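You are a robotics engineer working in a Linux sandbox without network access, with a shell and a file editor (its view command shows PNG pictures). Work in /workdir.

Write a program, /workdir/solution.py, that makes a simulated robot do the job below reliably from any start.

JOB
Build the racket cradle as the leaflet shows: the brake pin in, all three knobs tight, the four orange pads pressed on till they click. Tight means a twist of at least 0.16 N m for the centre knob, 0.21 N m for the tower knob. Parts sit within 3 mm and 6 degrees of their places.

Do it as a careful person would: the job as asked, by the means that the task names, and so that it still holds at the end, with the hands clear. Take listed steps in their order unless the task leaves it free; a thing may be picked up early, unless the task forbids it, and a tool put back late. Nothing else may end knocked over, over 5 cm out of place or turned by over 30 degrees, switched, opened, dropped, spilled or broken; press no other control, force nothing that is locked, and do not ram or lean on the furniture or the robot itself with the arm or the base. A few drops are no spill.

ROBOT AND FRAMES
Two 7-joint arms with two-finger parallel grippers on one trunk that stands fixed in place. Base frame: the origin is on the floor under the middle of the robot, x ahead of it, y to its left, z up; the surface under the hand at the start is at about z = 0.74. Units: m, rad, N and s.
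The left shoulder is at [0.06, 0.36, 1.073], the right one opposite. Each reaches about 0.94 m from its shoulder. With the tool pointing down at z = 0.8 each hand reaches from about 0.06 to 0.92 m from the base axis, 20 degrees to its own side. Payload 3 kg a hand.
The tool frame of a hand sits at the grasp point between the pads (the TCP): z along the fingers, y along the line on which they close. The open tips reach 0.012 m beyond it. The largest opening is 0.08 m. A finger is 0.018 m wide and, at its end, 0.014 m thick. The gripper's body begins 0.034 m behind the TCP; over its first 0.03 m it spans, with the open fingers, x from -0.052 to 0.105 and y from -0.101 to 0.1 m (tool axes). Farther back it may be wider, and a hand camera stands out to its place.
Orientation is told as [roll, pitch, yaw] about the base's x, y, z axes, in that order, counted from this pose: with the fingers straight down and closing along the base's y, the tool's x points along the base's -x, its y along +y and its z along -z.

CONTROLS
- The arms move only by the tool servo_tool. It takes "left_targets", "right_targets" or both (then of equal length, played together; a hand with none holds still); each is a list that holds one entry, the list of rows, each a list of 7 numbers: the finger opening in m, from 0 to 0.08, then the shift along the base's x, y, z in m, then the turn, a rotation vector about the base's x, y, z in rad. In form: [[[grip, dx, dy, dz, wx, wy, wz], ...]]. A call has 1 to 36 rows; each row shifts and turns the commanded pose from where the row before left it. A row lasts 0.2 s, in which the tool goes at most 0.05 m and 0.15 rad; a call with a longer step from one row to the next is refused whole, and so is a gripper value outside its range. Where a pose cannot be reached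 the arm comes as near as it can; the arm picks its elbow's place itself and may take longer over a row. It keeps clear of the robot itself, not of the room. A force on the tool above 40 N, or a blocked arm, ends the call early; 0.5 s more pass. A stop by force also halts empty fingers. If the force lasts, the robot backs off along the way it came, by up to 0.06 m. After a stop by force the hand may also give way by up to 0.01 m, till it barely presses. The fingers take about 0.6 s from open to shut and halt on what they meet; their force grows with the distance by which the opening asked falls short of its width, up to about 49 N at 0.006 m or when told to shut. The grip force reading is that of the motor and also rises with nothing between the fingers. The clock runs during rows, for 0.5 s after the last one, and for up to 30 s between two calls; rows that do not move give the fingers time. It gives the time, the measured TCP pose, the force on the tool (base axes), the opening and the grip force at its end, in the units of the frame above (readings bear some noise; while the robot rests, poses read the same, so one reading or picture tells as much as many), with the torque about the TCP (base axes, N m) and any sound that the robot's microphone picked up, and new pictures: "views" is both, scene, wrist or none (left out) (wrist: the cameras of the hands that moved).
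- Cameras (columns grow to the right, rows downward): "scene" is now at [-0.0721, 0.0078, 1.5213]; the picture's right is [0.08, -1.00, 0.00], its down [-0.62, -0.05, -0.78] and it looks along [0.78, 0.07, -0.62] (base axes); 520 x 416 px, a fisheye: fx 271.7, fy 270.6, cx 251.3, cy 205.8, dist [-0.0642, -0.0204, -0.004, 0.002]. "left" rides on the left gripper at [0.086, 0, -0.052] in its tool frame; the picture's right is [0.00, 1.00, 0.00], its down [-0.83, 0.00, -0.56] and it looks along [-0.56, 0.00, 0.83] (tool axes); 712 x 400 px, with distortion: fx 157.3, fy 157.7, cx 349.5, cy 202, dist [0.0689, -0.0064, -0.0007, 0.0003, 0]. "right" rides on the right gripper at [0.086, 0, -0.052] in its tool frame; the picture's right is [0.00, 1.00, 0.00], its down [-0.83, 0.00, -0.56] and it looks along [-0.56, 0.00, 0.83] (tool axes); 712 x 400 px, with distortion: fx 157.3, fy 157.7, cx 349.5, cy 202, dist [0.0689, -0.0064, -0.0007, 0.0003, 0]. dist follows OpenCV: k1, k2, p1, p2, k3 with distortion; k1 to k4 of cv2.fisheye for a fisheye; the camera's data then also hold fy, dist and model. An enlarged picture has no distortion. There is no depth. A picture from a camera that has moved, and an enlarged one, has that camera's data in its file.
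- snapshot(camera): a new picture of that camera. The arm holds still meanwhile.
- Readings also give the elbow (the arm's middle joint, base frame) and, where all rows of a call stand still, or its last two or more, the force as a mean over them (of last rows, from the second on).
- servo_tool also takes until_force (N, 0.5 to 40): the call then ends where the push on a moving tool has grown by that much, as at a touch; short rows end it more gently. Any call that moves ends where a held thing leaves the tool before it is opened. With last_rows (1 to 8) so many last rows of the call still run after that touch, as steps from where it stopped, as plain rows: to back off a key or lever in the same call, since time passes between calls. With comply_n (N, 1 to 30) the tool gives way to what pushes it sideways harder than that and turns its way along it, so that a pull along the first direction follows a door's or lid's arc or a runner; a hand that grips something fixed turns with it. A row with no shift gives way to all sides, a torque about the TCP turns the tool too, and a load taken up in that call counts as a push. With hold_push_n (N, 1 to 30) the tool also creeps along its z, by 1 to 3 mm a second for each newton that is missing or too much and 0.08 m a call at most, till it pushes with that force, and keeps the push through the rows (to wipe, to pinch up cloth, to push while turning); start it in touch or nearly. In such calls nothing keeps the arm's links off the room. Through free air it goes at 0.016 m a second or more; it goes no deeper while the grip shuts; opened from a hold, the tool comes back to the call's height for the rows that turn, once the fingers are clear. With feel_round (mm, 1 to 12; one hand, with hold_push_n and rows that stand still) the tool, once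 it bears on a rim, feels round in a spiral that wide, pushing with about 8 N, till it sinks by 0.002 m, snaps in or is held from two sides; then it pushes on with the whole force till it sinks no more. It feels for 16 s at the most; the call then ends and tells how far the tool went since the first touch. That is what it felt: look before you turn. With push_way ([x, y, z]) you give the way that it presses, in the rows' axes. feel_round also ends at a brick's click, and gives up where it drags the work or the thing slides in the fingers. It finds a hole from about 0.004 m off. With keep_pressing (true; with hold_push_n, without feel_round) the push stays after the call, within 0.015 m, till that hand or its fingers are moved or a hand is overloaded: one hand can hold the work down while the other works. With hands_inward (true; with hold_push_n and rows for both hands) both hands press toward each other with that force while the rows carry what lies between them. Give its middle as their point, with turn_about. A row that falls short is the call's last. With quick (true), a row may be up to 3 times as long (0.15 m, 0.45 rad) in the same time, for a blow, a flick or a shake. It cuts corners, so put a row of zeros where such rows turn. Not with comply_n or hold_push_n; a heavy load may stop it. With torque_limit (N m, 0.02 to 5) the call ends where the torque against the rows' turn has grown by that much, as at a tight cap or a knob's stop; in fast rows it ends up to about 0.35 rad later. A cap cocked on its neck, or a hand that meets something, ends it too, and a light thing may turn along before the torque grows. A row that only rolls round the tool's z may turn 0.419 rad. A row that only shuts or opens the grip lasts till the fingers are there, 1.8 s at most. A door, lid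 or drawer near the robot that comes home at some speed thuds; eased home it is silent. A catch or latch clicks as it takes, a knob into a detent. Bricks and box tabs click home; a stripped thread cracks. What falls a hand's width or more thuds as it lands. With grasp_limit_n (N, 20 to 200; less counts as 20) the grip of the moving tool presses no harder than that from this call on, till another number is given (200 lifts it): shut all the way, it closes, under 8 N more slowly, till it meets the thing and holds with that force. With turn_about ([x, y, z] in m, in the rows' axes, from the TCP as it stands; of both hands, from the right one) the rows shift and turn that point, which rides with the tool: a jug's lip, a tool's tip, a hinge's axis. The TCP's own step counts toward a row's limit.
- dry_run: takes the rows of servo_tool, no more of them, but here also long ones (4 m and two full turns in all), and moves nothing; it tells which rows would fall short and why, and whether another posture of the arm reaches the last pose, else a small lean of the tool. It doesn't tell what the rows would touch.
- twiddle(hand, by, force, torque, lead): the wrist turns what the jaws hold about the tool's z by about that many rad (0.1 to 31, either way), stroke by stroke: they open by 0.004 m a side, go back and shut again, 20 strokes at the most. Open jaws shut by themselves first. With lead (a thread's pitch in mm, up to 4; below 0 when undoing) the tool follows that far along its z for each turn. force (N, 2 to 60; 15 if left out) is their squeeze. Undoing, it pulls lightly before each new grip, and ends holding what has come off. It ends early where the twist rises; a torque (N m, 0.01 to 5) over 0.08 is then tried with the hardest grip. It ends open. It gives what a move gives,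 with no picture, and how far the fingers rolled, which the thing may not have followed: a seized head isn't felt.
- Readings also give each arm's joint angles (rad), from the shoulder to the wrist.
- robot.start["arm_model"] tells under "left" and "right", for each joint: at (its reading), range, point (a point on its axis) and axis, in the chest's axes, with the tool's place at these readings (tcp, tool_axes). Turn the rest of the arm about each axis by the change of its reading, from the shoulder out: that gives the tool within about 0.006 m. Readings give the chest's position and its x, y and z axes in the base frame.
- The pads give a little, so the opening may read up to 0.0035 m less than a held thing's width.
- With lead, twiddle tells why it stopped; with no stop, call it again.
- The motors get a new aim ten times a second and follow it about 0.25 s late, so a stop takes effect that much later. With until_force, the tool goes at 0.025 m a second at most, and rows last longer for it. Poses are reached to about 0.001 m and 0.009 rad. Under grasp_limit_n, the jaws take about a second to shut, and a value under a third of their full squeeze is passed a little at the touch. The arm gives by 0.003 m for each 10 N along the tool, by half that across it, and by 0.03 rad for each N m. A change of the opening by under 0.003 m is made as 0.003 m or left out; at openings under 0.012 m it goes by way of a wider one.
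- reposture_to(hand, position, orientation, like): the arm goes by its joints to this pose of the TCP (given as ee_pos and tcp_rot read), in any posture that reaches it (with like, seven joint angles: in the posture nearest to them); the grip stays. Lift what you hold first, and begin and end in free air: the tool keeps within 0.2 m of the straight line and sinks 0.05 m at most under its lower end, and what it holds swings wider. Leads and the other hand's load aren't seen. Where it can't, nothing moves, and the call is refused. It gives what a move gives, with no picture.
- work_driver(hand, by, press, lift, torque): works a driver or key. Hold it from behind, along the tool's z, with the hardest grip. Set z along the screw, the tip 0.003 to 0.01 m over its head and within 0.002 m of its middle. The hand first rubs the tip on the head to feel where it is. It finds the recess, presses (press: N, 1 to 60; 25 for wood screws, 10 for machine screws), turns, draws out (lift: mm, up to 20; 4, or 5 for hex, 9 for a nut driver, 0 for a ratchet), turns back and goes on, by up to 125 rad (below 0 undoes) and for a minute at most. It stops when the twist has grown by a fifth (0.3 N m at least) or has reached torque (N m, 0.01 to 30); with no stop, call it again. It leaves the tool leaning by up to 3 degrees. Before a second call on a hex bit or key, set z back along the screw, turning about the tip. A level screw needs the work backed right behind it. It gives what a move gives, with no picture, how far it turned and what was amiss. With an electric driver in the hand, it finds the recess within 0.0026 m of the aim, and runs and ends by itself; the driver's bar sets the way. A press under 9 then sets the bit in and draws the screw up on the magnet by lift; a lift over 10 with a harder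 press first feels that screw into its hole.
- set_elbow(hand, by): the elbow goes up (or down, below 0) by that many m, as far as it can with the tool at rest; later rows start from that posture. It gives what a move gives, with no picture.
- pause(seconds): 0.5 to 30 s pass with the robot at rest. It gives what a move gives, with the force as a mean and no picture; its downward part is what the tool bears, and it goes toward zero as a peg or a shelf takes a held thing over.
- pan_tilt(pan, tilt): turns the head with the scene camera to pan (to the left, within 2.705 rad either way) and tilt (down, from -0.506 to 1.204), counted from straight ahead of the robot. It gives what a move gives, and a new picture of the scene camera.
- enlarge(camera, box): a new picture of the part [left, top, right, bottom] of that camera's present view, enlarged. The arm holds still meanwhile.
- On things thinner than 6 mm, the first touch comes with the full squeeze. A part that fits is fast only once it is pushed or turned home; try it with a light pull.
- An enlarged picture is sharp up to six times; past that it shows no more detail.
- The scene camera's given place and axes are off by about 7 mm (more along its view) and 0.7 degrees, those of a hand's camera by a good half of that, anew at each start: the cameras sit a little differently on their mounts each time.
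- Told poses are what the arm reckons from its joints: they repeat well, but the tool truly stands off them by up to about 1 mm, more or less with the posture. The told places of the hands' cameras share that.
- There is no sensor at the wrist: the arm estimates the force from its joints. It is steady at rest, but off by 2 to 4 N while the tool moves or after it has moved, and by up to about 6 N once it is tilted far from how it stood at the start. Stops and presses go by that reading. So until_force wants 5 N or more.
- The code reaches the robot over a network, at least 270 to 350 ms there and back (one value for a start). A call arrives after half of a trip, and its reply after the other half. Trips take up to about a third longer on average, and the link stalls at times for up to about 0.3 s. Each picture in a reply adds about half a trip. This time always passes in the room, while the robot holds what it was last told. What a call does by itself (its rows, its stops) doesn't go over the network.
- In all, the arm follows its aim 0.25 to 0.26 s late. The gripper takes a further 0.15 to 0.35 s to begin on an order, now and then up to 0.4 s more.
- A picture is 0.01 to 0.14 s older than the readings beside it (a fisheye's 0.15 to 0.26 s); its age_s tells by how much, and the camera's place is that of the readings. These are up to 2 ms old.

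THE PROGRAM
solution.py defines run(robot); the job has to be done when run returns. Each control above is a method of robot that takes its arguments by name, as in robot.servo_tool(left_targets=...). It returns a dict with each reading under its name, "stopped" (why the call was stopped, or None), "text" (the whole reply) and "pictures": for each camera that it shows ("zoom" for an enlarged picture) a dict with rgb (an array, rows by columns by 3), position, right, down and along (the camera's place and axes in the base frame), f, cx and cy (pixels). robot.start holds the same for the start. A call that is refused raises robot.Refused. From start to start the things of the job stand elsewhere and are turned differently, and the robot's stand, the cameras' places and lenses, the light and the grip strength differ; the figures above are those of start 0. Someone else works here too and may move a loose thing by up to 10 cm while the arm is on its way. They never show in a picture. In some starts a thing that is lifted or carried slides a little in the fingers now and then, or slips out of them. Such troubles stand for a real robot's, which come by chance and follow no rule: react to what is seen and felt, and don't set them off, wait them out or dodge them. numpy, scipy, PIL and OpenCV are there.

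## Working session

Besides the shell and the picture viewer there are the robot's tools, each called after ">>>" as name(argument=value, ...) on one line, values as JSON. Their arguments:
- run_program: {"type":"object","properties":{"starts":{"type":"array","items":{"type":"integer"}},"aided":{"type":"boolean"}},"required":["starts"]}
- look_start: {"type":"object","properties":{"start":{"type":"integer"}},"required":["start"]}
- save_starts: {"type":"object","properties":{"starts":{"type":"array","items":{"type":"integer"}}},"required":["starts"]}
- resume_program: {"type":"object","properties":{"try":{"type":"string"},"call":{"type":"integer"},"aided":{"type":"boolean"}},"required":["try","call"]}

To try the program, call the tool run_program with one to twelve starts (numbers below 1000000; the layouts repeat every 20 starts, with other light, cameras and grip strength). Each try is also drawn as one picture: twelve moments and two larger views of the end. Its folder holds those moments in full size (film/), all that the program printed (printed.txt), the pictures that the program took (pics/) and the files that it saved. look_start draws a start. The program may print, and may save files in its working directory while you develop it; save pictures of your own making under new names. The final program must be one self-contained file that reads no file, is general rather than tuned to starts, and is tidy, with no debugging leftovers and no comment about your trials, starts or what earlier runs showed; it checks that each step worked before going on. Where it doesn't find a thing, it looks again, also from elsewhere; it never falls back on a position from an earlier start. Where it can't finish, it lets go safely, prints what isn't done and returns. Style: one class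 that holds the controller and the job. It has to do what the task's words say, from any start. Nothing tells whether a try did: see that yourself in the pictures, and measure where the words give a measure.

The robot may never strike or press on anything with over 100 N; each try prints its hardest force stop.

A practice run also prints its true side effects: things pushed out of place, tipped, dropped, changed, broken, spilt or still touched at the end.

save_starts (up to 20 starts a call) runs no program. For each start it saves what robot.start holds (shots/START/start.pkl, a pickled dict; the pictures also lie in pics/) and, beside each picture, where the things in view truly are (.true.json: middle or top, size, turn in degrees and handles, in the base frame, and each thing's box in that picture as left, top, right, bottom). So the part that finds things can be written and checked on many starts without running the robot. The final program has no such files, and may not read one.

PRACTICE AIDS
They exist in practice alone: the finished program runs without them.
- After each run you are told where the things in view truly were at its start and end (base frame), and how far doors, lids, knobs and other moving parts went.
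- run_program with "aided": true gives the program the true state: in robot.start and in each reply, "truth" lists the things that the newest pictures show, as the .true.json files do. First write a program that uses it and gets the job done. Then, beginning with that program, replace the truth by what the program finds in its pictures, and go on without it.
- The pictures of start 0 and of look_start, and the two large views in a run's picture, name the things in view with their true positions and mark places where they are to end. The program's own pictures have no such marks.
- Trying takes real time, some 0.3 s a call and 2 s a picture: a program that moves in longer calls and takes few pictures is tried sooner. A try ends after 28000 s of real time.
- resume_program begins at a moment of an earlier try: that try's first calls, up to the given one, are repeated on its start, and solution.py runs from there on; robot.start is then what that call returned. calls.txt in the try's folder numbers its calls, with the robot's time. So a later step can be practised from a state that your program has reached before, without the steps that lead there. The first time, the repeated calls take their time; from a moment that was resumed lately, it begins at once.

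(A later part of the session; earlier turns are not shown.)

```bash
cd /workdir && sed -n 1,520p src/f_job.py
```

```text
# ---------------------------------------------------------------------------------- the controller

HOMES = {'left': frame((330, 445, 1120), tool_axes(-QUARTER_TURN)), 'right': frame((300, -580, 1120), FINGERS_DOWN)}
SURE, PLAIN = 0.4, 0.62  # How well a picture must bear out a part to count at all, and to be beyond doubt.
LONGEST_STRETCH = 714.0
LAMP = np.array([-488.0, -181.0])  # The lamp's pole, from the table's near left corner.
REACH = {'tower knob': (365, 770), 'pad': (365, 820)}  # The distances from a shoulder at which these can be fastened.
TIGHT = 0.4  # The twist to which the knobs are tightened, in N m.
STROKE = 2.0  # The turn of one stroke on a knob.
SLACK = 1.3  # The turn back that frees what a tight knob clamps.
PITCH = 1.0  # The pitch of the knobs' threads.


class CradleBuilder:
    """Holds what is known of the table, moves the arms and builds the cradle.

    A step that goes wrong raises RuntimeError; it is then tried afresh from a new look.
    """

    def __init__(self, robot):
        self.robot = robot
        self.readings = dict(robot.start)
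        self.things = []
        self.bounds = np.array([(150, -900), (FAR, 900)])
        self.left, self.right = self.hands = [self.new_hand(name) for name in HOMES]
        self.busy = None
        self.base = None
        self.cradle = []
        self.last_seen = {kind: [] for kind in PARTS}
        self.blanks = {kind: [] for kind in PARTS}
        self.clicks = 0
        self.doubts = []

    def new_hand(self, name):
        start = self.robot.start
        hand = Record(name=name, chain=arm_chain(start['arm_model'][name], start), opening=80.0, held=None, grasp=None,
                      held_width=0.0, bias=np.zeros(3), source=None, room=80.0, mount=np.eye(4), tint=TABLE_TINT,
                      home=HOMES[name], barred=[])
        picture = start['pictures'][name]
        axes = Rotation.from_matrix(np.transpose([picture['right'], picture['down'], picture['along']])).as_matrix()
        hand.camera = inverse(self.tool(hand)) @ frame(np.array(picture['position']) * 1000, axes)
        hand.lens = Record(f=picture['f'], axis=np.array([picture['cx'], picture['cy']]), bend=picture['dist'][:2],
                           size=np.array(picture['rgb'].shape[1::-1]))
        return hand

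    # Readings and plain moves

    def call(self, control, **arguments):
        reply = getattr(self.robot, control)(**arguments)
        self.readings.update(reply)
        self.clicks += any(sound in str(reply.get('heard')) for sound in ('snap', 'click'))
        return reply

    def tool(self, hand):
        axes = Rotation.from_euler('xyz', self.readings[f'{hand.name}_tcp_rot']).as_matrix() @ FINGERS_DOWN
        return frame(np.array(self.readings[f'{hand.name}_ee_pos']) * 1000, axes)

    def joints(self, hand):
        return np.array(self.readings[f'{hand.name}_joint angles'])

    def width(self, hand):
        return self.readings[f'{hand.name}_gripper_width'] * 1000

    def play(self, hand, poses, **options):
        """Moves the tool through the poses, one to a row, and returns the last reply."""
        poses = [self.tool(hand), *poses]
        rows = [np.r_[hand.opening / 1000, (b - a)[:3, 3] / 1000, rotvec(b[:3, :3] @ a[:3, :3].T)].tolist()
                for a, b in zip(poses, poses[1:])]
        for first in range(0, len(rows), 36):
            reply = self.call('servo_tool', **{f'{hand.name}_targets': [rows[first:first + 36]]}, **options)
            self.check_hold(hand, reply)
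            if reply['stopped']:
                break
        return reply

    def move(self, hand, goal, step=20.0):
        """Moves straight through free air, unless the hand is as good as there."""
        miss = goal - self.tool(hand)
        if norm(miss[:3, 3]) > 2.5 or np.abs(miss[:3, :3]).max() > 0.02:
            self.arrive(hand, goal, self.play(hand, poses_between(self.tool(hand), goal, step)))

    def swing_to(self, hand, goal, joints):
        """Goes to the goal by the joints, and ends with the elbow up; tells whether the robot agreed to."""
        angles = Rotation.from_matrix(goal[:3, :3] @ FINGERS_DOWN).as_euler('xyz')
        try:
            reply = self.call('reposture_to', hand=hand.name, position=(goal[:3, 3] / 1000).tolist(),
                              orientation=angles.tolist(), like=joints.tolist())
        except self.robot.Refused:
            return False
        self.check_hold(hand, reply)
        self.arrive(hand, goal, reply)
        return True

    def arrive(self, hand, goal, reply):
        if reply['stopped'] or norm((goal - self.tool(hand))[:3, 3]) > 15:
            hand.barred.append(goal)
            raise RuntimeError(f'the {hand.name} arm stopped: {reply["stopped"] or "it fell short"}')

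    def feel_down(self, hand, goal, force=7.0, step=4.0):
        """Moves toward the goal until something is met, and tells how far above it the tool stopped."""
        self.play(hand, poses_between(self.tool(hand), goal, step=step), until_force=force)
        return self.tool(hand)[2, 3] - goal[2, 3]

    def lift(self, hand, by):
        poses = poses_between(self.tool(hand), shifted(self.tool(hand), by * UP), step=12)
        if stopped := self.play(hand, poses)['stopped']:
            raise RuntimeError(f'the {hand.name} arm stopped: {stopped}')

    def draw_up(self, hand, by):
        """Lifts the held part gently; tells whether it came free."""
        poses = poses_between(self.tool(hand), shifted(self.tool(hand), by * UP), step=3)
        return not self.play(hand, poses, until_force=14)['stopped']

    def jaws(self, hand, opening, **options):
        hand.opening = float(opening)
        self.play(hand, [self.tool(hand)], **options)

    def check_hold(self, hand, reply):
        """If the part has left the fingers, notes where it has to be looked for."""
        if hand.held and (self.width(hand) < hand.held_width - 6 or 'left the tool' in (reply['stopped'] or '')):
            part, hand.held = hand.held, None
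            self.last_seen[part.kind].append(self.tool(hand)[:3, 3])
            self.jaws(hand, hand.room)
            raise RuntimeError(f'the {part.kind} slipped out of the fingers')

    # Ways through the room

    def ground(self, margin, heights=None):
        """The heights that a hand has to stay above."""
        return widened(height_map(self.things) if heights is None else heights, margin)

    def has_room(self, hand, posture, ground):
        """Tells whether the arm keeps off the things, the wall, the lamp, both shoulders and the other hand's home."""
        links = link_points(posture)
        points = np.vstack([links, apply(posture.tool, HAND_CORNERS)])
        (x, y, z), corner = points.T, self.bounds.diagonal()
        taken = (y > corner[1] - 20) | (norm(points[:, :2] - corner - LAMP) < 60)
        for other in self.hands:
            taken |= (norm((points - other.chain.points[1])[:, :2]) < (105 if other is hand else 140)) & (z < 1150)
        taken |= (z > 1085) & ((x < self.right.home[0, 3] + 150) & (y < -450) if hand is self.left
                               else (x < self.left.home[0, 3] + 120) & (y > 365))
        return not taken.any() and overlap(ground, links) < 3

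    def reaches(self, hand, tool, ground):
        """Tells whether the arm has room for a pose, and has not already failed to get to one like it."""
        posture = not any(alike(tool, pose) for pose in hand.barred) and elbow_up(hand.chain, tool)
        return bool(posture) and self.has_room(hand, posture, ground)

    def outline_points(self, hand):
        if hand.held:
            return np.vstack([hand_points(self.width(hand)), apply(hand.grasp, hand.held.shape.skin)])
        return hand_points(self.width(hand), hand.opening)

    def legs(self, hand, stops, ground):
        """The postures from stop to stop, or None.

        The first and the last leg are straight; those between go by the joints where the elbow would drift outward.
        """
        legs, joints = [], self.joints(hand)
        for index, (start, stop) in enumerate(zip([self.tool(hand), *stops], stops)):
            postures = follow(hand.chain, joints, poses_between(start, stop, 50, 0.25))
            clear = postures and (index == 0 or all(self.has_room(hand, posture, ground) for posture in postures))
            by_joints = 0 < index < len(stops) - 1 and not (clear and abs(postures[-1].joints[2]) < 0.35)
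            if by_joints:
                end = elbow_up(hand.chain, stop, 0.08)
                count = end and int(np.abs(end.joints - joints).max() / 0.04) + 2
                postures = end and [posture_of(hand.chain, between)
                                    for between in np.linspace(joints, end.joints, count)]
                clear = end and all(self.has_room(hand, posture, ground) for posture in postures[count // 4::3])
            if not clear:
                return None
            joints = postures[-1].joints
            legs.append(Record(stop=stop, postures=postures, by_joints=by_joints))
        return legs

    def route(self, hand, goal):
        """The lowest way to the goal, or None: up, then across and round in some order, then down."""
        a, b, points, ground = self.tool(hand), goal, self.outline_points(hand), self.ground(10)
        middle = (a[:3, 3] + b[:3, 3]) / 4 + np.r_[hand.chain.points[1, :2] + (450, 0), min(a[2, 3], b[2, 3])] / 2
        ways = [[a, b], [a, frame(b[:3, 3], a[:3, :3]), b], [a, frame(a[:3, 3], b[:3, :3]), b],
                [a, frame(middle, a[:3, :3]), frame(middle, b[:3, :3]), b], [a, frame(middle, FINGERS_DOWN), b]]
        levels = [8 + max(pose[2, 3] + overlap(ground, apply(pose, points)) for p, q in zip([a, *way], way)
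                          for pose in poses_between(p, q, 12, 0.1)) for way in ways]
        for extra, index in itertools.product((0, 70), np.argsort(levels + 25 * np.arange(len(ways)))):
            level = levels[index] + extra
            for _ in range(4):
                legs = self.legs(hand, [raised(stop, level) for stop in ways[index]] + [goal], ground)
                if not legs:
                    break
                lack = max([overlap(ground, apply(posture.tool, points)) + 8
                            for leg in legs if leg.by_joints for posture in leg.postures], default=0)
                if lack < 1:
                    return legs
                level = max(level, min(a[2, 3], b[2, 3])) + lack + 4
        return None

    def travel(self, hand, goal):
        """Takes the hand, and what it holds, over everything on the table to the goal."""
        if self.busy not in (None, hand):
            self.park(self.busy)
        self.busy = hand
        for leg in self.route(hand, goal) or self.relax(hand) and self.route(hand, goal) or [None]:
            if leg and not leg.by_joints:
                self.move(hand, leg.stop, 25 if leg.stop is goal or hand.held else 48)
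            elif not (leg and (self.swing_to(hand, leg.stop, leg.postures[-1].joints) or self.lead_along(hand, leg))):
                hand.barred.append(goal)
                raise RuntimeError(f'the {hand.name} arm finds no way')
        if not hand.held and abs(self.width(hand) - hand.opening) > 2.5:
            self.jaws(hand, hand.opening)

    def relax(self, hand):
        """Moves a stretched or cramped arm a little toward its middle reach; tells whether it had room to."""
        start, ground, points = self.tool(hand), self.ground(3), self.outline_points(hand)
        outward = (start[:3, 3] - hand.chain.points[1]) * (1, 1, 0)
        way = unit(outward) * np.clip(540 - norm(outward), -60, 60)
        for share, turn, up in itertools.product((1, 0.5), (0, 0.7, -0.7), (40, 15, 0)):
            poses = poses_between(start, shifted(start, share * rot(0, 0, turn) @ way + up * UP), 6)
            end = follow(hand.chain, self.joints(hand), poses[-1:])
            clear = all(overlap(ground, apply(pose, points)) < 0 for pose in poses)
            if end and clear and self.has_room(hand, end[0], ground):
                self.move(hand, poses[-1], 12)
                return True
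        return False

    def lead_along(self, hand, leg):
        """Leads the tool in rows along a leg that was meant for the joints; tells whether the arm had room for that."""
        stops, ground = [self.tool(hand)] + [posture.tool for posture in leg.postures[::-3][::-1]], self.ground(10)
        poses = [pose for a, b in zip(stops, stops[1:]) for pose in poses_between(a, b, 25)]
        postures = follow(hand.chain, self.joints(hand), poses)
        if not (postures and all(self.has_room(hand, posture, ground) for posture in postures[len(postures) // 4:])):
            return False
        self.arrive(hand, leg.stop, self.play(hand, poses))
        return True

    def park(self, hand):
        """Takes a hand out of the other's way: to its home, or a little ahead of it if the elbow lacks room there."""
        homes, ground = [shifted(HOMES[hand.name], ahead * X) for ahead in (0, 35, 70)], self.ground(10)
        self.busy, hand.home = hand, next((home for home in homes if self.reaches(hand, home, ground)), homes[0])
        self.travel(hand, hand.home)
        self.busy = None

    # Looking

    def picture(self, hand, point=None, radius=None):
        """An enlarged picture of the ball around a point, or of all that the camera sees, once the arm is at rest."""
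        self.check_hold(hand, self.call('pause', seconds=0.5))
        lens, tool = hand.lens, self.tool(hand)
        middle, half = lens.size / 2, lens.size / 2
        if point is not None:
            ball = point + radius * np.array([X, Y, -X, -Y, 0.5 * UP, -0.5 * UP])
            local = apply(inverse(tool @ hand.camera @ hand.mount), ball)
            flat = np.clip(local[:, :2] / np.maximum(local[:, 2:], 5), -2, 2)
            square = np.minimum(norm(flat) ** 2, 5)[:, None]
            pixels = flat * (1 + lens.bend[0] * square + lens.bend[1] * square ** 2) * lens.f + lens.axis
            pixels = np.clip(pixels, 0, lens.size)
            half = half * np.clip((np.ptp(pixels, axis=0) / lens.size).max(), 1 / 6, 1)
            middle = np.clip((pixels.min(0) + pixels.max(0)) / 2, half, lens.size - half)
        corners = [round(float(edge)) for edge in (*(middle - half), *(middle + half))]
        zoom = self.call('enlarge', camera=hand.name, box=corners)['pictures']['zoom']
        view = view_of(zoom, tool @ hand.camera, hand.mount)
        view.masks = colour_masks(view, hand.tint)
        view.screens = [Record(kind='hand', shape=hand_shape(self.width(hand)), pose=tool)]
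        if hand.held:
            hand.held.pose = tool @ hand.grasp
            view.screens.append(hand.held)
        return view

    def look(self, hand, point, offset, radius):
        """Takes a picture of the ball around a point; with the other hand if this one is empty and can't get there."""
        for viewer in [hand] if hand.held else sorted(self.hands, key=lambda other: other is not hand):
            tool = self.viewpoint(viewer, point, offset, radius)
            if tool is not None:
                self.travel(viewer, tool)
                return self.picture(viewer, point, radius)
        raise RuntimeError(f'the {hand.name} hand finds no place to look from')

    def viewpoint(self, hand, point, offset, radius):
        """The tool's pose that brings its camera as near to the offset from a point as the arm allows, or None."""
        ground, points, now = self.ground(10), self.outline_points(hand), self.tool(hand)
        inward = unit((hand.chain.points[1] + (400, 0, 0) - point) * (1, 1, 0))
        yaws = np.r_[np.arctan2(-now[1, 0], -now[0, 0]), np.arange(-12, 12) * np.pi / 12]
        options = []
        for yaw, tilt, back in itertools.product(yaws, (0, 0.3, -0.3), (0, 50, 110, 180, 260)):
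            axes, eye = tool_axes(yaw, tilt), point + offset + back * inward
            tool = frame(eye - axes @ hand.camera[:3, 3], axes)
            across, down, along = (point - eye) @ axes @ hand.camera[:3, :3]
            high = np.arctan2(down, along) - np.arctan2(radius, norm(point - eye)) * 0.75
            if abs(across) < along and down < 0.15 * along and stretch(hand.chain, tool) < LONGEST_STRETCH:
                turn = np.arccos(np.clip((np.trace(now[:3, :3].T @ axes) - 1) / 2, -1, 1))
                cost = 0.3 * turn + 2 * abs(tilt) + back / 50 + 8 * max(0, -0.9 - high) + self.effort(hand, tool)
                options.append((cost, tool))
        best = (np.inf, None)
        for cost, tool in sorted(options, key=lambda option: option[0])[:150]:
            rise = max(0, 12 + overlap(ground, apply(tool, points))) if cost < best[0] else BLOCKED
            if rise < 250 and cost + rise / 60 < best[0] and self.reaches(hand, shifted(tool, rise * UP), ground):
                best = (cost + rise / 60, shifted(tool, rise * UP))
        return best[1]

    def hand_near(self, point):
        return min(self.hands, key=lambda hand: norm((point - hand.chain.points[1])[:2]) - 120 * (hand is self.busy))

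    def of(self, kind):
        return [thing for thing in self.things if thing.kind == kind]

    def loose(self, kind=None):
        return [thing for thing in self.things
                if thing.kind in PARTS and not thing.carrier and kind in (None, thing.kind)]

    def sure(self, kind):
        return [part for part in self.loose(kind) if part.score >= SURE]

    def without(self, *gone):
        return [thing for thing in self.things if not any(thing is other for other in gone)]

    def notice(self, view, wanted=PARTS):
        """Follows the loose parts that the view shows, and looks for those that are not where they were."""
        for thing in self.loose():
            others = self.without(thing)
            if shown_share(view, thing, others) > 0.75:
                trials = [copied(thing), copied(thing)]
                slide(view, trials[1], 10, others)
                for trial in trials:
                    refine([view], trial, [4, 4, 0.4, 0.003, 0.003, 0.1], reaches_for(view, trial, 2.5), others)
                best = max(trials, key=lambda trial: rate([view], trial, others))
                thing.score, thing.pose = best.score, best.pose if best.score > SURE else thing.pose
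        for least, kind in itertools.product((PLAIN, SURE), PARTS):
            if self.missing(kind) and (kind in wanted or least > SURE):
                known = self.without(*(thing for thing in self.loose() if thing.score < SURE))
                found = list(filter(self.credible, detect(view, kind, known, self.bounds + [[-20], [20]], least)))
                for shelf in known if wanted == [kind] and least == SURE else []:
                    if shelf.kind in ('bar', 'arm') and shelf.carrier and not found:
                        found = list(filter(self.credible, detect_on(shelf, view, kind, known)))
                self.things += found
                ranked = sorted(self.loose(kind), key=lambda thing: thing.score)
                for thing in ranked[:max(0, len(self.of(kind)) - SHAPES[kind].count)]:
                    self.forget(thing)

    def missing(self, kind):
        return SHAPES[kind].count - len(self.of(kind)) + sum(thing.score < SURE for thing in self.loose(kind))

    def credible(self, find):
        """A faint find is not believed off the table, or where a close look has shown nothing of its kind."""
        spot = centre(find)
        on_table = (spot[:2] > self.bounds[0]).all() and (spot[:2] < self.bounds[1]).all()
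        return find.score > PLAIN or on_table and all(norm(spot - blank) > 30 for blank in self.blanks[find.kind])

    def forget(self, part):
        self.things = self.without(part)
        self.last_seen[part.kind].append(centre(part))

    def overlook(self, point, offset=(-70, 0, 390), wanted=PARTS):
        view = self.look(self.hand_near(point), np.r_[point[:2], TABLE + 10], np.array(offset), 215)
        self.notice(view, wanted)
        return view

    def search(self, kind):
        """Looks for the missing parts of a kind where they were last seen and on the trays, then everywhere."""
        likely, trays = [], [centre(tray) for tray in self.things if tray.kind in TRAYS]
        doubtful = [centre(part) for part in self.loose(kind) if part.score < SURE]
        for place in doubtful + self.last_seen[kind][:-5:-1] + trays:
            likely += [place] if all(norm((place - other)[:2]) > 70 for other in likely) else []
        (near, right), (_, left) = self.bounds
        grid = [np.array([x, y, TABLE]) for x in np.arange(near + 100, 950, 190)
                for y in np.linspace(right + 130, left - 150, 6)]
        grid.sort(key=lambda place: min(norm(place - other) for other in likely))
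        offsets = [(-70, 0, 340), (0, 110, 260), (0, -110, 260)]
        for index, (offset, place) in enumerate(itertools.product(offsets, likely + grid)):
            if not self.missing(kind) or index >= len(likely) and self.sure(kind):
                return
            with contextlib.suppress(RuntimeError):
                self.overlook(place, offset, [kind])
        if not self.sure(kind):
            raise LookupError(f'no {kind} is to be seen on the table')

    def inspect(self, hand, part):
        """Measures a loose part in two close views; returns it, or the one of its kind that now lies there, or None."""
        kind, radius, point = part.kind, part.shape.radius, centre(part)
        height = max(150, 1.3 * radius + 40) * UP
        lying = 0.8 < lean(part.pose) < 2.4
        side = 75 * unit(part.pose[:3, 2] * (1, 1, 0)) if lying else 45 * unit(self.tool(hand)[:3, 1] * (1, 1, 0))
        views = [self.look(hand, point, height + side, radius + 60)]
        self.notice(views[0], [kind])
        others = self.without(part, *(thing for thing in self.loose(kind) if norm(centre(thing) - point) < 20))
        slide(views[0], part, 10, others)
        views.append(self.look(hand, point, height - side, radius + 60))
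        around = point[:2] + [[-radius - 15], [radius + 15]]
        rivals = [part] + [rival for view in views for rival in detect(view, kind, others, around, 0.25)]
        best = max(rivals, key=lambda rival: settle(views, rival, others))
        if best.score < 0.3:
            self.things = others
            self.forget(part)
            self.blanks[kind].append(point)
            self.notice(views[1], [kind])
            return None
        if kind == 'pad':
            find_hole_end(views, best)
            settle(views, best, others, 1.5)
        best.pose, best.score = grounded(best, others), max(best.score, SURE + 0.05)
        self.things = others + [best]
        return best

    def survey(self):
        """Finds the table, what stands on it and the parts, and calibrates both cameras."""
        self.things, views = [], []
        for hand, place in ((self.right, (400, -300, 1110)), (self.left, (400, 200, 1110))):
            self.travel(hand, frame(place, FINGERS_DOWN))
            views.append(self.picture(hand))
            self.take_tint(hand, views[-1], np.array([(450, -450), (950, 450)]))
        self.base = self.find_fixture('base', views, self.bounds)
        self.cradle = [self.base]
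        self.bounds, middle = table_bounds(views, self.base), centre(self.base)
        trays = [self.find_fixture(kind, views, np.where(keep, self.bounds, middle[1]))
                 for kind, keep in zip(TRAYS, ([[1, 0], [1, 1]], [[1, 1], [1, 0]]))]
        self.find_rear()
        for hand, tray in zip(self.hands, trays):
            self.calibrate(hand, tray)
        self.find_rear()

    def take_tint(self, hand, view, bounds):
        hand.tint = table_tint(view, bounds, self.things)
        view.masks = colour_masks(view, hand.tint)

    def find_rear(self):
        """Finds the bar and the leaflet behind the base; if no leaflet shows, all room behind the bar is shunned."""
        middle, others, bars, leaflets = centre(self.base), self.without(*self.of('bar'), *self.of('leaflet')), [], []
        bounds = np.array([(middle[0] + 130, self.bounds[0, 1]), self.bounds[1]])
        for hand, side in ((self.left, 0), (self.right, -60), (self.left, 160), (self.right, -220)):
            view = self.look(hand, middle + (150, 0, -30), np.array([-150, side, 400]), 330)
            bars = detect(view, 'bar', others, self.bounds, SURE)[:1] or bars
            leaflets += find_leaflet(view, others + bars, bounds) if bars else []
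            if any(leaflet.score > 0.88 for leaflet in leaflets):
                break
        behind = thing_of('leaflet', frame(bars[0].pose[:3, 3] + 85 * X if bars else self.base.pose[:3, 3] + 280 * X))
        self.things = others + bars + [max(leaflets + [behind], key=lambda leaflet: leaflet.score)]

    def find_fixture(self, kind, views, bounds):
        """Takes the best match in the views; while there is none, looks from further places."""
        views = list(views)
        for place in [(560, 100, 1110), (560, -250, 1110), (560, 380, 1110), None]:
            others = self.without(*self.of(kind))
            found = [thing for view in views for thing in detect(view, kind, others, bounds, 0.35)]
            if found:
                self.things.append(max(found, key=lambda thing: thing.score))
                return self.things[-1]
            if place:
                hand = self.hand_near(np.array(place))
                self.travel(hand, frame(place, FINGERS_DOWN))
                views = [self.picture(hand)]
        raise LookupError(f'the {kind} is not to be seen')

    def calibrate(self, hand, tray):
        """Finds how the camera sits on the hand from the parts on a tray, seen with the hand turned several ways."""
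        wanted = [kind for kind in PARTS if (kind in ('arm', 'support')) == (hand is self.left) and kind != 'bar']
        first = self.look(hand, centre(tray), np.array([-70, 0, 390]), 215)
        self.take_tint(hand, first, self.bounds)
        settle([first], tray, self.things, 10)
        self.notice(first, wanted)
        marks = [part for part in self.loose() if part.kind in wanted and part.score > 0.5 and lean(part.pose) < 0.1]
        for mark in marks:
            mark.pose = resting(mark.shape, rot(0, 0, heading(mark.pose)), centre(mark), self.things)
        middle, ground, views = np.r_[min(centre(tray)[0], 720), centre(tray)[1], TABLE], self.ground(10), [first]
        for x, y, yaw in ((-60, 0, -1.7), (-25, -45, 0), (85, 45, 0), (0, 0, 1.7), (-70, 0, 1.9)):
            pose = frame(middle + (x, y, 160), tool_axes(yaw))
            if self.reaches(hand, pose, ground):
                self.travel(hand, pose)
                views.append(self.picture(hand, middle, 135))
        sightings = [sighting(view, mark, self.things) for view in views for mark in marks]
        hand.mount = fit_mount([seen for seen in sightings if seen], marks, hand.mount)
        first.pose = first.told @ hand.mount
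        settle([first], tray, self.things, 8)
        self.notice(first, wanted)

    # Planning

    def plan(self, part, seats, slack, others=None, grips=None):
        """The cheapest way for one hand to take the part to one of the seats, or None.

        The hand may let go up to slack mm above the seat where it has no room further down.
        """
        heights = height_map(self.without(part) if others is None else others)
        grips = grips_of(part, HOLDS[part.kind], heights) if grips is None else grips
        if not grips:
            return None
        takes = np.array([grip.tool for grip in grips])
        puts = seats[None] @ (inverse(part.pose) @ takes)[:, None]
        turns = np.arccos(np.clip(((seats * part.pose)[:, :3, :3].sum((1, 2)) - 1) / 2, -1, 1))
        awkward = (np.array([[grip.cost] for grip in grips]) + 0.1 * turns + 0.6 * slant(puts) ** 2
                   + 2 * np.maximum(-puts[..., 2, 0] - 0.3, 0))
        costs = np.array([awkward + self.effort(hand, puts) + self.effort(hand, takes)[:, None]
                          + 0.2 * (hand is not self.busy) for hand in self.hands])
        grounds = [self.ground(margin, heights) for margin in (5, 2)]
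        known = {}

        def room(side, tool, grip, least):
            """How far the hand must stay above the pose, and what that costs; None if it can't get there."""
            key = side, grip.opening, grip.width, least, (np.round(tool, 2) + 0).tobytes()
            if key not in known:
                points = apply(tool, hand_points(grip.opening, grip.width))
                rises = [max(0, 1.2 + overlap(ground, points)) for ground in grounds]
                cost, rise = min((0.6 * index + 0.08 * rise + BLOCKED * (rise > least), rise)
                                 for index, rise in enumerate(rises))
                fits = cost < BLOCKED and all(self.reaches(self.hands[side], shifted(tool, up * UP), grounds[0])
                                              for up in (rise, 70))
                known[key] = (cost, rise) if fits else None
            return known[key]

        best = None
        for index in np.argsort(costs, axis=None)[:4000]:
            side, which, seat = np.unravel_index(index, costs.shape)
            cost, grip = costs[side, which, seat], grips[which]
            if cost > (best.cost - 0.05 if best else BLOCKED) or len(known) > 500:
                break
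            end = room(side, puts[which, seat], grip, slack)
            if end and (not best or cost + end[0] < best.cost) and room(side, grip.tool, grip, 2):
                best = Record(cost=cost + end[0], hand=self.hands[side], grip=grip, seat=seats[seat], early=end[1])
        return best

    @staticmethod
    def effort(hand, tools):
        """A cost for poses far out or with the camera turned away from the shoulder; huge where out of reach."""
```

```bash
cd /workdir && sed -n 520,900p src/f_job.py
```

```text
        """A cost for poses far out or with the camera turned away from the shoulder; huge where out of reach."""
        reach = stretch(hand.chain, tools)
        facing = (unit((hand.chain.points[1] - tools[..., :3, 3])[..., :2]) * unit(tools[..., :2, 0])).sum(-1)
        barred = (reach > LONGEST_STRETCH) | (slant(tools) > 1.65)
        return np.maximum(reach - 660, 0) / 60 + 0.15 * np.arccos(np.clip(facing, -1, 1)) + 2 * BLOCKED * barred

    def attains(self, hand, tool, ground):
        return self.effort(hand, tool) < BLOCKED and self.reaches(hand, tool, ground)

    def in_reach(self, grips):
        ground = self.ground(5)
        return [grip for grip in grips if any(self.attains(hand, grip.tool, ground) for hand in self.hands)]

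    def free_places(self, part, axes, shunned=None):
        """Poses with these axes in which the part lies level and clear, on a tray or between the two.

        Those come first that are near the part, roomy, within both arms' reach and out of the cradle's way.
        """
        others = self.without(part)
        heights = height_map(others)
        high, low = widened(heights, 12), -widened(-heights, 6)
        left, right = (centre(self.of(kind)[0]) for kind in TRAYS)
        xs, ys = np.arange(self.bounds[0, 0] + 50, 860, 20), np.arange(right[1] - 80, left[1] + 81, 20)
        spots = np.stack(np.meshgrid(xs, ys, TABLE), -1).reshape(-1, 3)
        x, y, _ = spots.T
        spots = spots[((x < left[0] + 150) | (y < left[1] - 150)) & ((x < right[0] + 150) | (y > right[1] + 150))]
        reach = np.array([norm((spots - hand.chain.points[1])[:, :2]) for hand in self.hands])
        outside = (np.abs(apply(inverse(self.base.pose), spots)[:, :2]) - (260, 170)).max(1)
        crowding = sum(np.clip(under(widened(heights, room), spots) - TABLE - 12, 0, 50) for room in (40, 70, 100))
        costs = (norm(spots - centre(part)) + 3 * np.maximum(reach.max(0) - 740, 0)
                 + 5 * np.maximum(340 - reach.min(0), 0) + 2 * crowding
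                 + (1 if shunned is None else 6) * np.maximum(-outside, 0))
        footprint, chosen = (part.shape.skin - part.shape.middle) @ axes.T, []
        for spot in spots[np.argsort(costs)]:
            points = spot + footprint
            if (all(norm((spot - centre(other))[:2]) > 60 for other in chosen)
                    and points[:, 0].min() > self.bounds[0, 0] + 30
                    and under(high, points).max() < min(under(low, points).min() + 1, TABLE + 10)
                    and (shunned is None or norm(spot - shunned) > 120 + part.shape.radius)):
                chosen.append(copied(part, pose=resting(part.shape, axes, spot, others)))
                if len(chosen) == 8:
                    break
        return [other.pose for other in chosen]

    def stopover(self, part, onward, shunned=None):
        """A plan that puts the part down on the table, or None; onward gives the cost of going on from there."""
        shape, others = part.shape, self.without(part)
        grips = self.in_reach(grips_of(part, all_holds(part.kind), height_map(others)))
        roll = rot(0, 0, np.arctan2(*part.pose[2, :2]) if is_round(part.kind) and 0.25 < lean(part.pose) < 2.9 else 0)
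        turns, found = likenesses(part.kind)[:, :3, :3], []
        rests = [(rest, period) for rest, period in shape.rests if part.kind != 'pin' or abs(rest[2, 2]) < 0.01]
        for rest, period in rests if grips else []:
            ranks = [enumerate(self.free_places(part, rot(0, 0, yaw) @ rest, shunned))
                     for yaw in np.arange(0, max(period, 0.1), np.pi / 6)]
            for rank, place in sorted(itertools.chain(*ranks), key=lambda ranked: ranked[0]):
                there = copied(part, pose=place)
                for tips in [] if alike(place, part.pose) else ([(0, 0, 0)], 0.27 * np.array([X, Y, -X, -Y])):
                    places = [resting(shape, place[:3, :3] @ rot(*tip) @ roll @ turn, centre(there), others)
                              for tip in tips for turn in turns]
                    plan = self.plan(part, np.array(places), 5, grips=grips)
                    if plan:
                        found += [(cost + plan.cost + 0.2 * rank + 0.3 * len(tips), plan)
                                  for cost in [onward(there)] if cost < BLOCKED]
                        break
                if len(found) > 5:
                    break
            if found:
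                return min(found, key=lambda option: option[0])[1]
        return None

    def cost_of(self, part, seats, others):
        plan = self.plan(part, seats, FITS[part.kind].slack, others)
        return plan.cost if plan else BLOCKED

    def foreseen(self, count):
        """The cradle as it will stand after so many steps."""
        cradle = list(self.cradle)
        for kind, carrier, seat in STEPS[len(cradle):count]:
            cradle.append(thing_of(kind, cradle[carrier].pose @ seat))
        return cradle

    def access(self, part):
        """The cost of taking a loose part past the fixtures and the cradle, as that will stand when the part is due."""
        cradle = self.foreseen(max(index for index, step in enumerate(STEPS) if step[0] == part.kind))
        return self.cost_of(part, part.pose[None], cradle + [thing for thing in self.things if thing.kind in FIXTURES])

    def hindrances(self, part):
        """The loose parts that leave the hand less room to take this one, the worst first."""
        def grips_without(*gone):
            return len(self.in_reach(grips_of(part, all_holds(part.kind), height_map(self.without(part, *gone)))))

        near = [thing for thing in self.loose() if thing is not part and thing.kind != 'bar'
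                and norm(centre(thing) - centre(part)) < thing.shape.radius + part.shape.radius + 110]
        gains = [grips_without(thing) - grips_without(*(other for other in near if other is not thing))
                 for thing in near]
        least = grips_without() - grips_without(*near)
        return [near[index] for index in np.argsort(gains)[::-1] if gains[index] > least]

    def haul(self, bar, seats):
        """A plan that slides the bar by a pair of its rods to where it can be taken by its middle, or None."""
        others, found = self.without(bar), []
        ground = self.ground(8, height_map(others))
        grips = grips_of(bar, ROD_HOLDS, height_map(others))
        turns = (0, 0.12, -0.12, 0.25, -0.25)
        for x, y, turn in itertools.product(range(-15, -136, -20), (0, 25, -25, 50, -50), turns):
            place = shifted(turned(bar.pose, turn * UP, centre(bar)), (x, y, 0))
            if slides_freely(bar, place, ground, 0.05):
                plan = self.plan(bar, place[None], 1, grips=grips)
                onward = self.cost_of(copied(bar, pose=place), seats, others) if plan else BLOCKED
                if onward < BLOCKED:
                    found.append((0.5 * plan.cost + onward + np.hypot(x, y) / 150 + abs(turn), plan))
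        return min(found, key=lambda option: option[0])[1] if found else None

    def base_shift(self):
        """A plan for the least slide of the base that brings knobs and pads within reach; None if they will be."""
        base, heights = self.base, height_map(self.without(self.base))
        late = [thing for thing in self.foreseen(len(STEPS)) if thing.kind in REACH]
        seats = apply(inverse(base.pose), np.array([thing.pose[:3, 3] for thing in late]))
        nearest, farthest = np.transpose([REACH[thing.kind] for thing in late])

        def excess(pose):
            spans = np.array([norm((apply(pose, seats) - hand.chain.points[1])[:, :2]) for hand in self.hands])
            return max(0, np.maximum(nearest - spans, spans - farthest).min(0).max())

        if excess(base.pose) < 12:
            return None
        ground, grips, options = self.ground(8, heights), grips_of(base, BOSS_HOLDS, heights), []
        for x, y, turn in itertools.product(range(-56, 57, 14), range(-42, 43, 14), np.linspace(-1.2, 1.2, 25)):
            place = shifted(turned(base.pose, turn * UP, centre(base)), (x, y, 0))
            if place[0, 3] > self.bounds[0, 0] + 90 and excess(place) < excess(base.pose) - 8:
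                options.append((excess(place) / 8 + (np.hypot(x, y) / 45) ** 2 + (turn / 0.45) ** 2, place))
        for _, place in sorted(options, key=lambda option: option[0]):
            if plan := slides_freely(base, place, ground, 0.08) and self.plan(base, place[None], 1, grips=grips):
                return plan
        return None

    def touches(self, part, ground):
        """The poses in which the shut fingertips of a hand can bear on the top of a part, the most upright first."""
        own, points, found = height_map([part]), hand_points(0), []
        spots = {tuple(apply(part.pose, point).round()) for point, _, _ in all_holds(part.kind)[:3]}
        for tilt, spot, yaw in itertools.product((0, 0.35, -0.35, 0.7, -0.7), sorted(spots), ALL_ROUND):
            tool = frame(spot, tool_axes(yaw, tilt))
            tool = shifted(tool, overlap(own, apply(tool, points[points[:, 2] > 11])) * UP)
            if overlap(own, apply(tool, points)) < 0.5 and overlap(ground, apply(tool, points)) < -3:
                found += [(hand, tool) for hand in self.hands if self.attains(hand, tool, ground)]
        return found

    def outlets(self, part):
        """The straight slides that are free and bring a part to where it can be gripped, the shortest first."""
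        others, skin = self.without(part), apply(part.pose, part.shape.skin)
        heights = height_map(others)
        low = height_map([thing for thing in others
                          if apply(thing.pose, thing.shape.corners)[:, 2].min() < skin[:, 2].max()])
        for length, way in itertools.product((40, 70, 110, 150), np.c_[circle(1, count=16), np.zeros(16)]):
            spot = centre(part) + length * way
            there = copied(part, pose=resting(part.shape, part.pose[:3, :3], spot, others))
            if (np.abs(spot[:2] - self.bounds.mean(0)) < np.ptp(self.bounds, axis=0) / 2 - 50).all() and all(
                    overlap(low, skin + step * way) < 2.5 for step in range(10, length + 1, 10)):
                if len(self.in_reach(grips_of(there, all_holds(part.kind), widened(heights, 12)))) > 1:
                    yield length * way

    # Handling

    def grip(self, part, plan):
        """Grips the part as planned, after a last look at it from between the fingers."""
        hand, grip = plan.hand, plan.grip
        hand.opening = grip.opening
        clearance = 10 + overlap(self.ground(6), apply(grip.tool, hand_points(grip.opening)))
        self.travel(hand, shifted(grip.tool, max(55, clearance) * UP))
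        view, others, seen = self.picture(hand, centre(part), part.shape.radius + 15), self.without(part), copied(part)
        slide(view, seen, 6, others)
        refine([view], seen, [2, 2, 0.5, 0.001, 0.001, 0.001], reaches_for(view, seen, 1.5), others)
        found = agreement(view, seen, others) > 0.25
        if not found and shown_share(view, seen, others) > 0.3:
            part.score = 0.0
            raise RuntimeError(f'the {part.kind} has moved')
        correction = (centre(seen) - centre(part)) * (1, 1, 0) * found
        goal, part.pose = shifted(grip.tool, correction), shifted(part.pose, correction)
        if self.feel_down(hand, shifted(goal, 10 * UP), step=5) > 2.5 or self.feel_down(hand, goal, step=2.5) > 3:
            self.lift(hand, 50)
            raise RuntimeError(f'the fingers met something on their way to the {part.kind}')
        self.jaws(hand, 0, grasp_limit_n=20 if part.kind in SOFT else 200)
        if not -(8 if part.kind in SOFT else 5.5) < self.width(hand) - grip.width < 2.5:
            if self.width(hand) < 2 and part.kind in PARTS and not part.carrier:
                self.blanks[part.kind].append(centre(part))
                self.forget(part)
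            self.jaws(hand, grip.opening)
            self.lift(hand, 50)
            raise RuntimeError(f'the fingers missed the {part.kind}')
        grasp = inverse(self.tool(hand)) @ part.pose
        line = grasp[:3, :3] @ part.pose[:3, :3].T @ goal[:3, 1]
        grasp = turned(grasp, swing(line, Y), apply(grasp, grip.point))
        hand.grasp = shifted(grasp, -apply(grasp, grip.point)[1] * Y)
        hand.held, hand.held_width, hand.room = part, self.width(hand), grip.opening
        self.things, hand.source, hand.bias = others, part.pose, np.zeros(3)

    def take(self, part, plan):
        self.grip(part, plan)
        self.measure_grasp(plan.hand, (0.7, 0.7, 0.35))
        if not self.draw_up(plan.hand, 15):
            self.let_go(plan.hand)
            raise RuntimeError(f'the {part.kind} is caught')

    def drag(self, part, plan):
        """Slides an upright thing to its planned place, without lifting it."""
        hand, motion = plan.hand, plan.seat @ inverse(part.pose)
        self.grip(part, plan)
        hand.held, poses = None, poses_between(self.tool(hand), motion @ self.tool(hand), 4, 0.02)
        self.play(hand, [shifted(pose, UP) for pose in poses], until_force=30)
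        pose = self.tool(hand) @ hand.grasp
        part.pose = frame(np.r_[pose[:2, 3], plan.seat[2, 3]], rot(0, 0, heading(pose)))
        self.things.append(part)
        self.jaws(hand, hand.room)
        self.lift(hand, 45)

    def coax(self, part):
        """Slides a part that no grip can get at into the open, under the fingertips; tells whether it could."""
        ground, points = self.ground(3, height_map(self.without(part))), hand_points(0)
        touches = self.touches(part, ground)
        for shift, (hand, tool) in itertools.product(self.outlets(part) if touches else [], touches):
            poses = poses_between(tool, shifted(tool, shift), 5)
            clear = all(overlap(ground, apply(pose, points)) < -3 for pose in poses)
            if clear and self.reaches(hand, poses[-1], ground):
                hand.opening = 0
                self.travel(hand, shifted(tool, 20 * UP))
                self.feel_down(hand, shifted(tool, -4 * UP), force=6, step=1.5)
                start = shifted(self.tool(hand), -3 * UP)
                self.play(hand, [start, *poses_between(start, shifted(start, shift), 5)], until_force=25)
                self.lift(hand, 30)
                part.pose = resting(part.shape, part.pose[:3, :3], centre(part) + shift, self.without(part))
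                self.overlook(centre(part), wanted=[part.kind])
                return True
        return False

    def let_go(self, hand, away=45):
        """Opens the fingers and lifts them clear; the part is taken to stay where it was held."""
        part, hand.held = hand.held, None
        part.pose = self.tool(hand) @ hand.grasp
        self.things.append(part)
        self.jaws(hand, hand.room)
        self.lift(hand, away)
        return part

    def measure_grasp(self, hand, doubt=(0.3, 0.7, 4)):
        """Finds how the part sits in the fingers; doubt tells how far it may have moved: level, sideways and down.

        The picture is sure of the part's direction, but hardly of its distance: that follows mostly from the doubts.
        """
        part = hand.held
        middle = apply(self.tool(hand) @ hand.grasp, part.shape.middle)
        view = self.picture(hand, middle, min(part.shape.radius + 8, 110))
        view.screens, tool = view.screens[:1], self.tool(hand)
        pose = fit_held(view, copied(part, pose=tool @ shifted(hand.grasp, hand.bias)), tool, self.things)
        if pose is not None:
            seen, down = inverse(tool) @ pose, downward(tool[:3, 1]) @ tool[:3, :3]
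            way = unit(apply(seen, part.shape.middle) - hand.camera[:3, 3])
            axes = np.array([cross(Y, down), Y, down]) / np.array(doubt)[:, None]
            slope, miss = axes @ way, axes @ (seen @ inverse(hand.grasp))[:3, 3]
            hand.bias = way * np.clip((slope @ miss + 0.1 * way @ hand.bias) / (slope @ slope + 0.1), -5, 5)
            hand.grasp = shifted(seen, -hand.bias)

    def put_down(self, part, plan):
        """Takes the part to a place on the table."""
        hand = plan.hand
        self.take(part, plan)
        self.travel(hand, shifted(plan.seat @ inverse(hand.grasp), 30 * UP))
        self.measure_grasp(hand)
        self.set_down(hand, shifted(plan.seat, plan.early * UP))

    def set_down(self, hand, pose):
        goal = pose @ inverse(hand.grasp)
        floor = overlap(self.ground(2), apply(goal, hand_points(hand.room, hand.held_width)))
        self.feel_down(hand, shifted(goal, max(8, floor + 1) * UP), step=5)
        self.feel_down(hand, shifted(goal, max(-1, floor + 0.5) * UP), force=6, step=1.5)
        self.let_go(hand)

    def carry_along(self, thing, pose):
        """Gives a thing of the cradle a new pose, and moves all that sits on it."""
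        for other in self.things:
            if other.carrier is thing:
                self.carry_along(other, pose @ inverse(thing.pose) @ other.pose)
        thing.pose = pose

    def track(self, view, thing):
        """Measures a thing of the cradle anew, if the view bears it out; tries further turns until the fit is plain.

        The bar rocks a little while one of its ends bears more than the other.
        """
        others, best, best_score = self.without(thing), None, 0.35
        play = {'base': (0.02, 2e-4, 2e-4), 'bar': (0.02, 2e-4, 0.01), 'arm': (0.1, 0.003, 0.003)}[thing.kind]
        spins = thing.kind == 'bar' and not any(pin.carrier for pin in self.of('pin'))
        pivot, axes = thing.pose[:3, 3], thing.pose[:3, :3]
        for index, turn in enumerate([0, 0, *np.outer(np.arange(1, 38 if spins else 4), (0.043, -0.043)).ravel()]):
            trial, doubt = copied(thing, pose=turned(thing.pose, turn * UP, pivot)), 5 if index else 2
            if index:
                slide(view, trial, 2 * doubt, others)
            refine([view], trial, [doubt, doubt, *play, doubt / 120], reaches_for(view, trial, 3), others, axes, pivot)
            score = agreement(view, trial, others) - 0.01 * min(index, 3)
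            if score > best_score:
                best, best_score = trial, score
            if index and best_score > 0.68:
                break
        if best:
            self.carry_along(thing, best.pose)
        return bool(best)

    def find_cradle(self):
        """Measures the base, its bar and its arms from above; if they have been moved, finds them again."""
        for offset in ((-40, 0, 260), (-70, 0, 390), (-50, 190, 300), (-50, -190, 300)):
            view = self.look(self.busy, centre(self.base), np.array(offset), 0.85 * offset[2])
            if not self.track(view, self.base):
                found = detect(view, 'base', self.loose(), self.bounds, 0.3)
                if not found:
                    continue
                self.carry_along(self.base, found[0].pose)
            for thing in self.of('bar') + self.of('arm'):
                if thing.carrier:
                    self.track(view, thing)
            return
        raise RuntimeError('the base is not to be seen')

    def askew(self, thing):
        """The angle by which the bar or an arm stands out of line with the base."""
        return (heading(thing.pose) - heading(self.base.pose) + QUARTER_TURN) % HALF_TURN - QUARTER_TURN

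    def insert(self, hand, carrier, seat):
        """Lowers the held part onto its rod or into its hole and lets go; the seat is given in the carrier's frame."""
        fit = FITS[hand.held.kind]

        def above(height):
            return carrier.pose @ frame(height * Z) @ seat @ inverse(hand.grasp)

        def height():
            return self.tool(hand)[2, 3] - above(0)[2, 3]

        for _ in range(4):
            self.aim_at(hand, carrier, apply(carrier.pose @ seat, np.zeros(3)) + fit.entry * UP, above(fit.entry + 25))
            self.travel(hand, above(fit.entry + 22))
            self.measure_grasp(hand)
            seated_hand = apply(above(0), hand_points(hand.room, hand.held_width))
            end = max(fit.short - 1, 1 + overlap(self.ground(2), seated_hand))
            if end > fit.on or not self.reaches(hand, above(end), self.ground(2)):
                raise RuntimeError(f'the {hand.held.kind} has slid too far in the fingers')
            self.move(hand, above(fit.entry + 14), step=6)
            self.feel_down(hand, above(fit.entry + 5), step=3)
            if self.feel_down(hand, above(end), step=2) > 3:
                self.feel_down(hand, above(end), force=12, step=2)
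            if height() > (fit.short + 3 if hand.held.kind in KNOBS else fit.on):
                self.play(hand, [self.tool(hand)] * 2, hold_push_n=8, feel_round=4, push_way=[0, 0, -1])
                if max(fit.on, end + 3) < height() < fit.entry - 3:
                    self.feel_down(hand, shifted(self.tool(hand), (end - height()) * UP), force=10, step=2)
            on = height() < fit.on + 1 and norm((self.tool(hand) - above(0))[:2, 3]) < 6
            if on or not self.draw_up(hand, fit.entry + 12 - height()):
                part = self.let_go(hand, 20 if is_round(hand.held.kind) else 35)
                part.carrier, part.seat = carrier, seat
                return part
            if hand.held.kind == 'pin':
                self.find_cradle()
                if abs(self.askew(*self.of('bar'))) > 0.04:
                    raise RuntimeError('the bar has swung out of line')
        raise RuntimeError(f'the {hand.held.kind} does not go on')

    def aim_at(self, hand, carrier, point, hover):
        """Measures the carrier with the hand as it will stand over the point, but drawn aside so that the point shows.

        Where the held part hides the carrier, its last measurement has to do.
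        """
        ground, points = self.ground(10), self.outline_points(hand)
        back, aside = unit(cross(hover[:3, 1], UP)), unit(hover[:3, 1] * (1, 1, 0))
        screens = [Record(shape=hand_shape(self.width(hand)), pose=np.eye(4)), copied(hand.held, pose=hand.grasp)]
        options = []
        for by, side, up in itertools.product((65, 30, 0, -40), (0, -45, 45, -90, 90), (15, 60)):
            pose = shifted(hover, by * back + side * aside + up * UP)
            pose = shifted(pose, np.clip(10 + overlap(ground, apply(pose, points)), 0, 100) * UP)
            view = Record(**vars(hand.lens), pose=pose @ hand.camera,
                          screens=[copied(screen, pose=pose @ screen.pose) for screen in screens])
            shown = apply(carrier.pose, visible_edges(view, carrier, self.things)[:, :3])
            way = unit(point - view.pose[:3, 3])
            worth = np.exp(-norm(shown - point) / 40).sum() * (way @ view.pose[:3, 2] > 0.78) * way[2] ** 2
            options.append((-worth / (1 + norm((pose - hover)[:3, 3]) / 150), pose))
        pose = next((pose for _, pose in sorted(options, key=lambda option: option[0])
```

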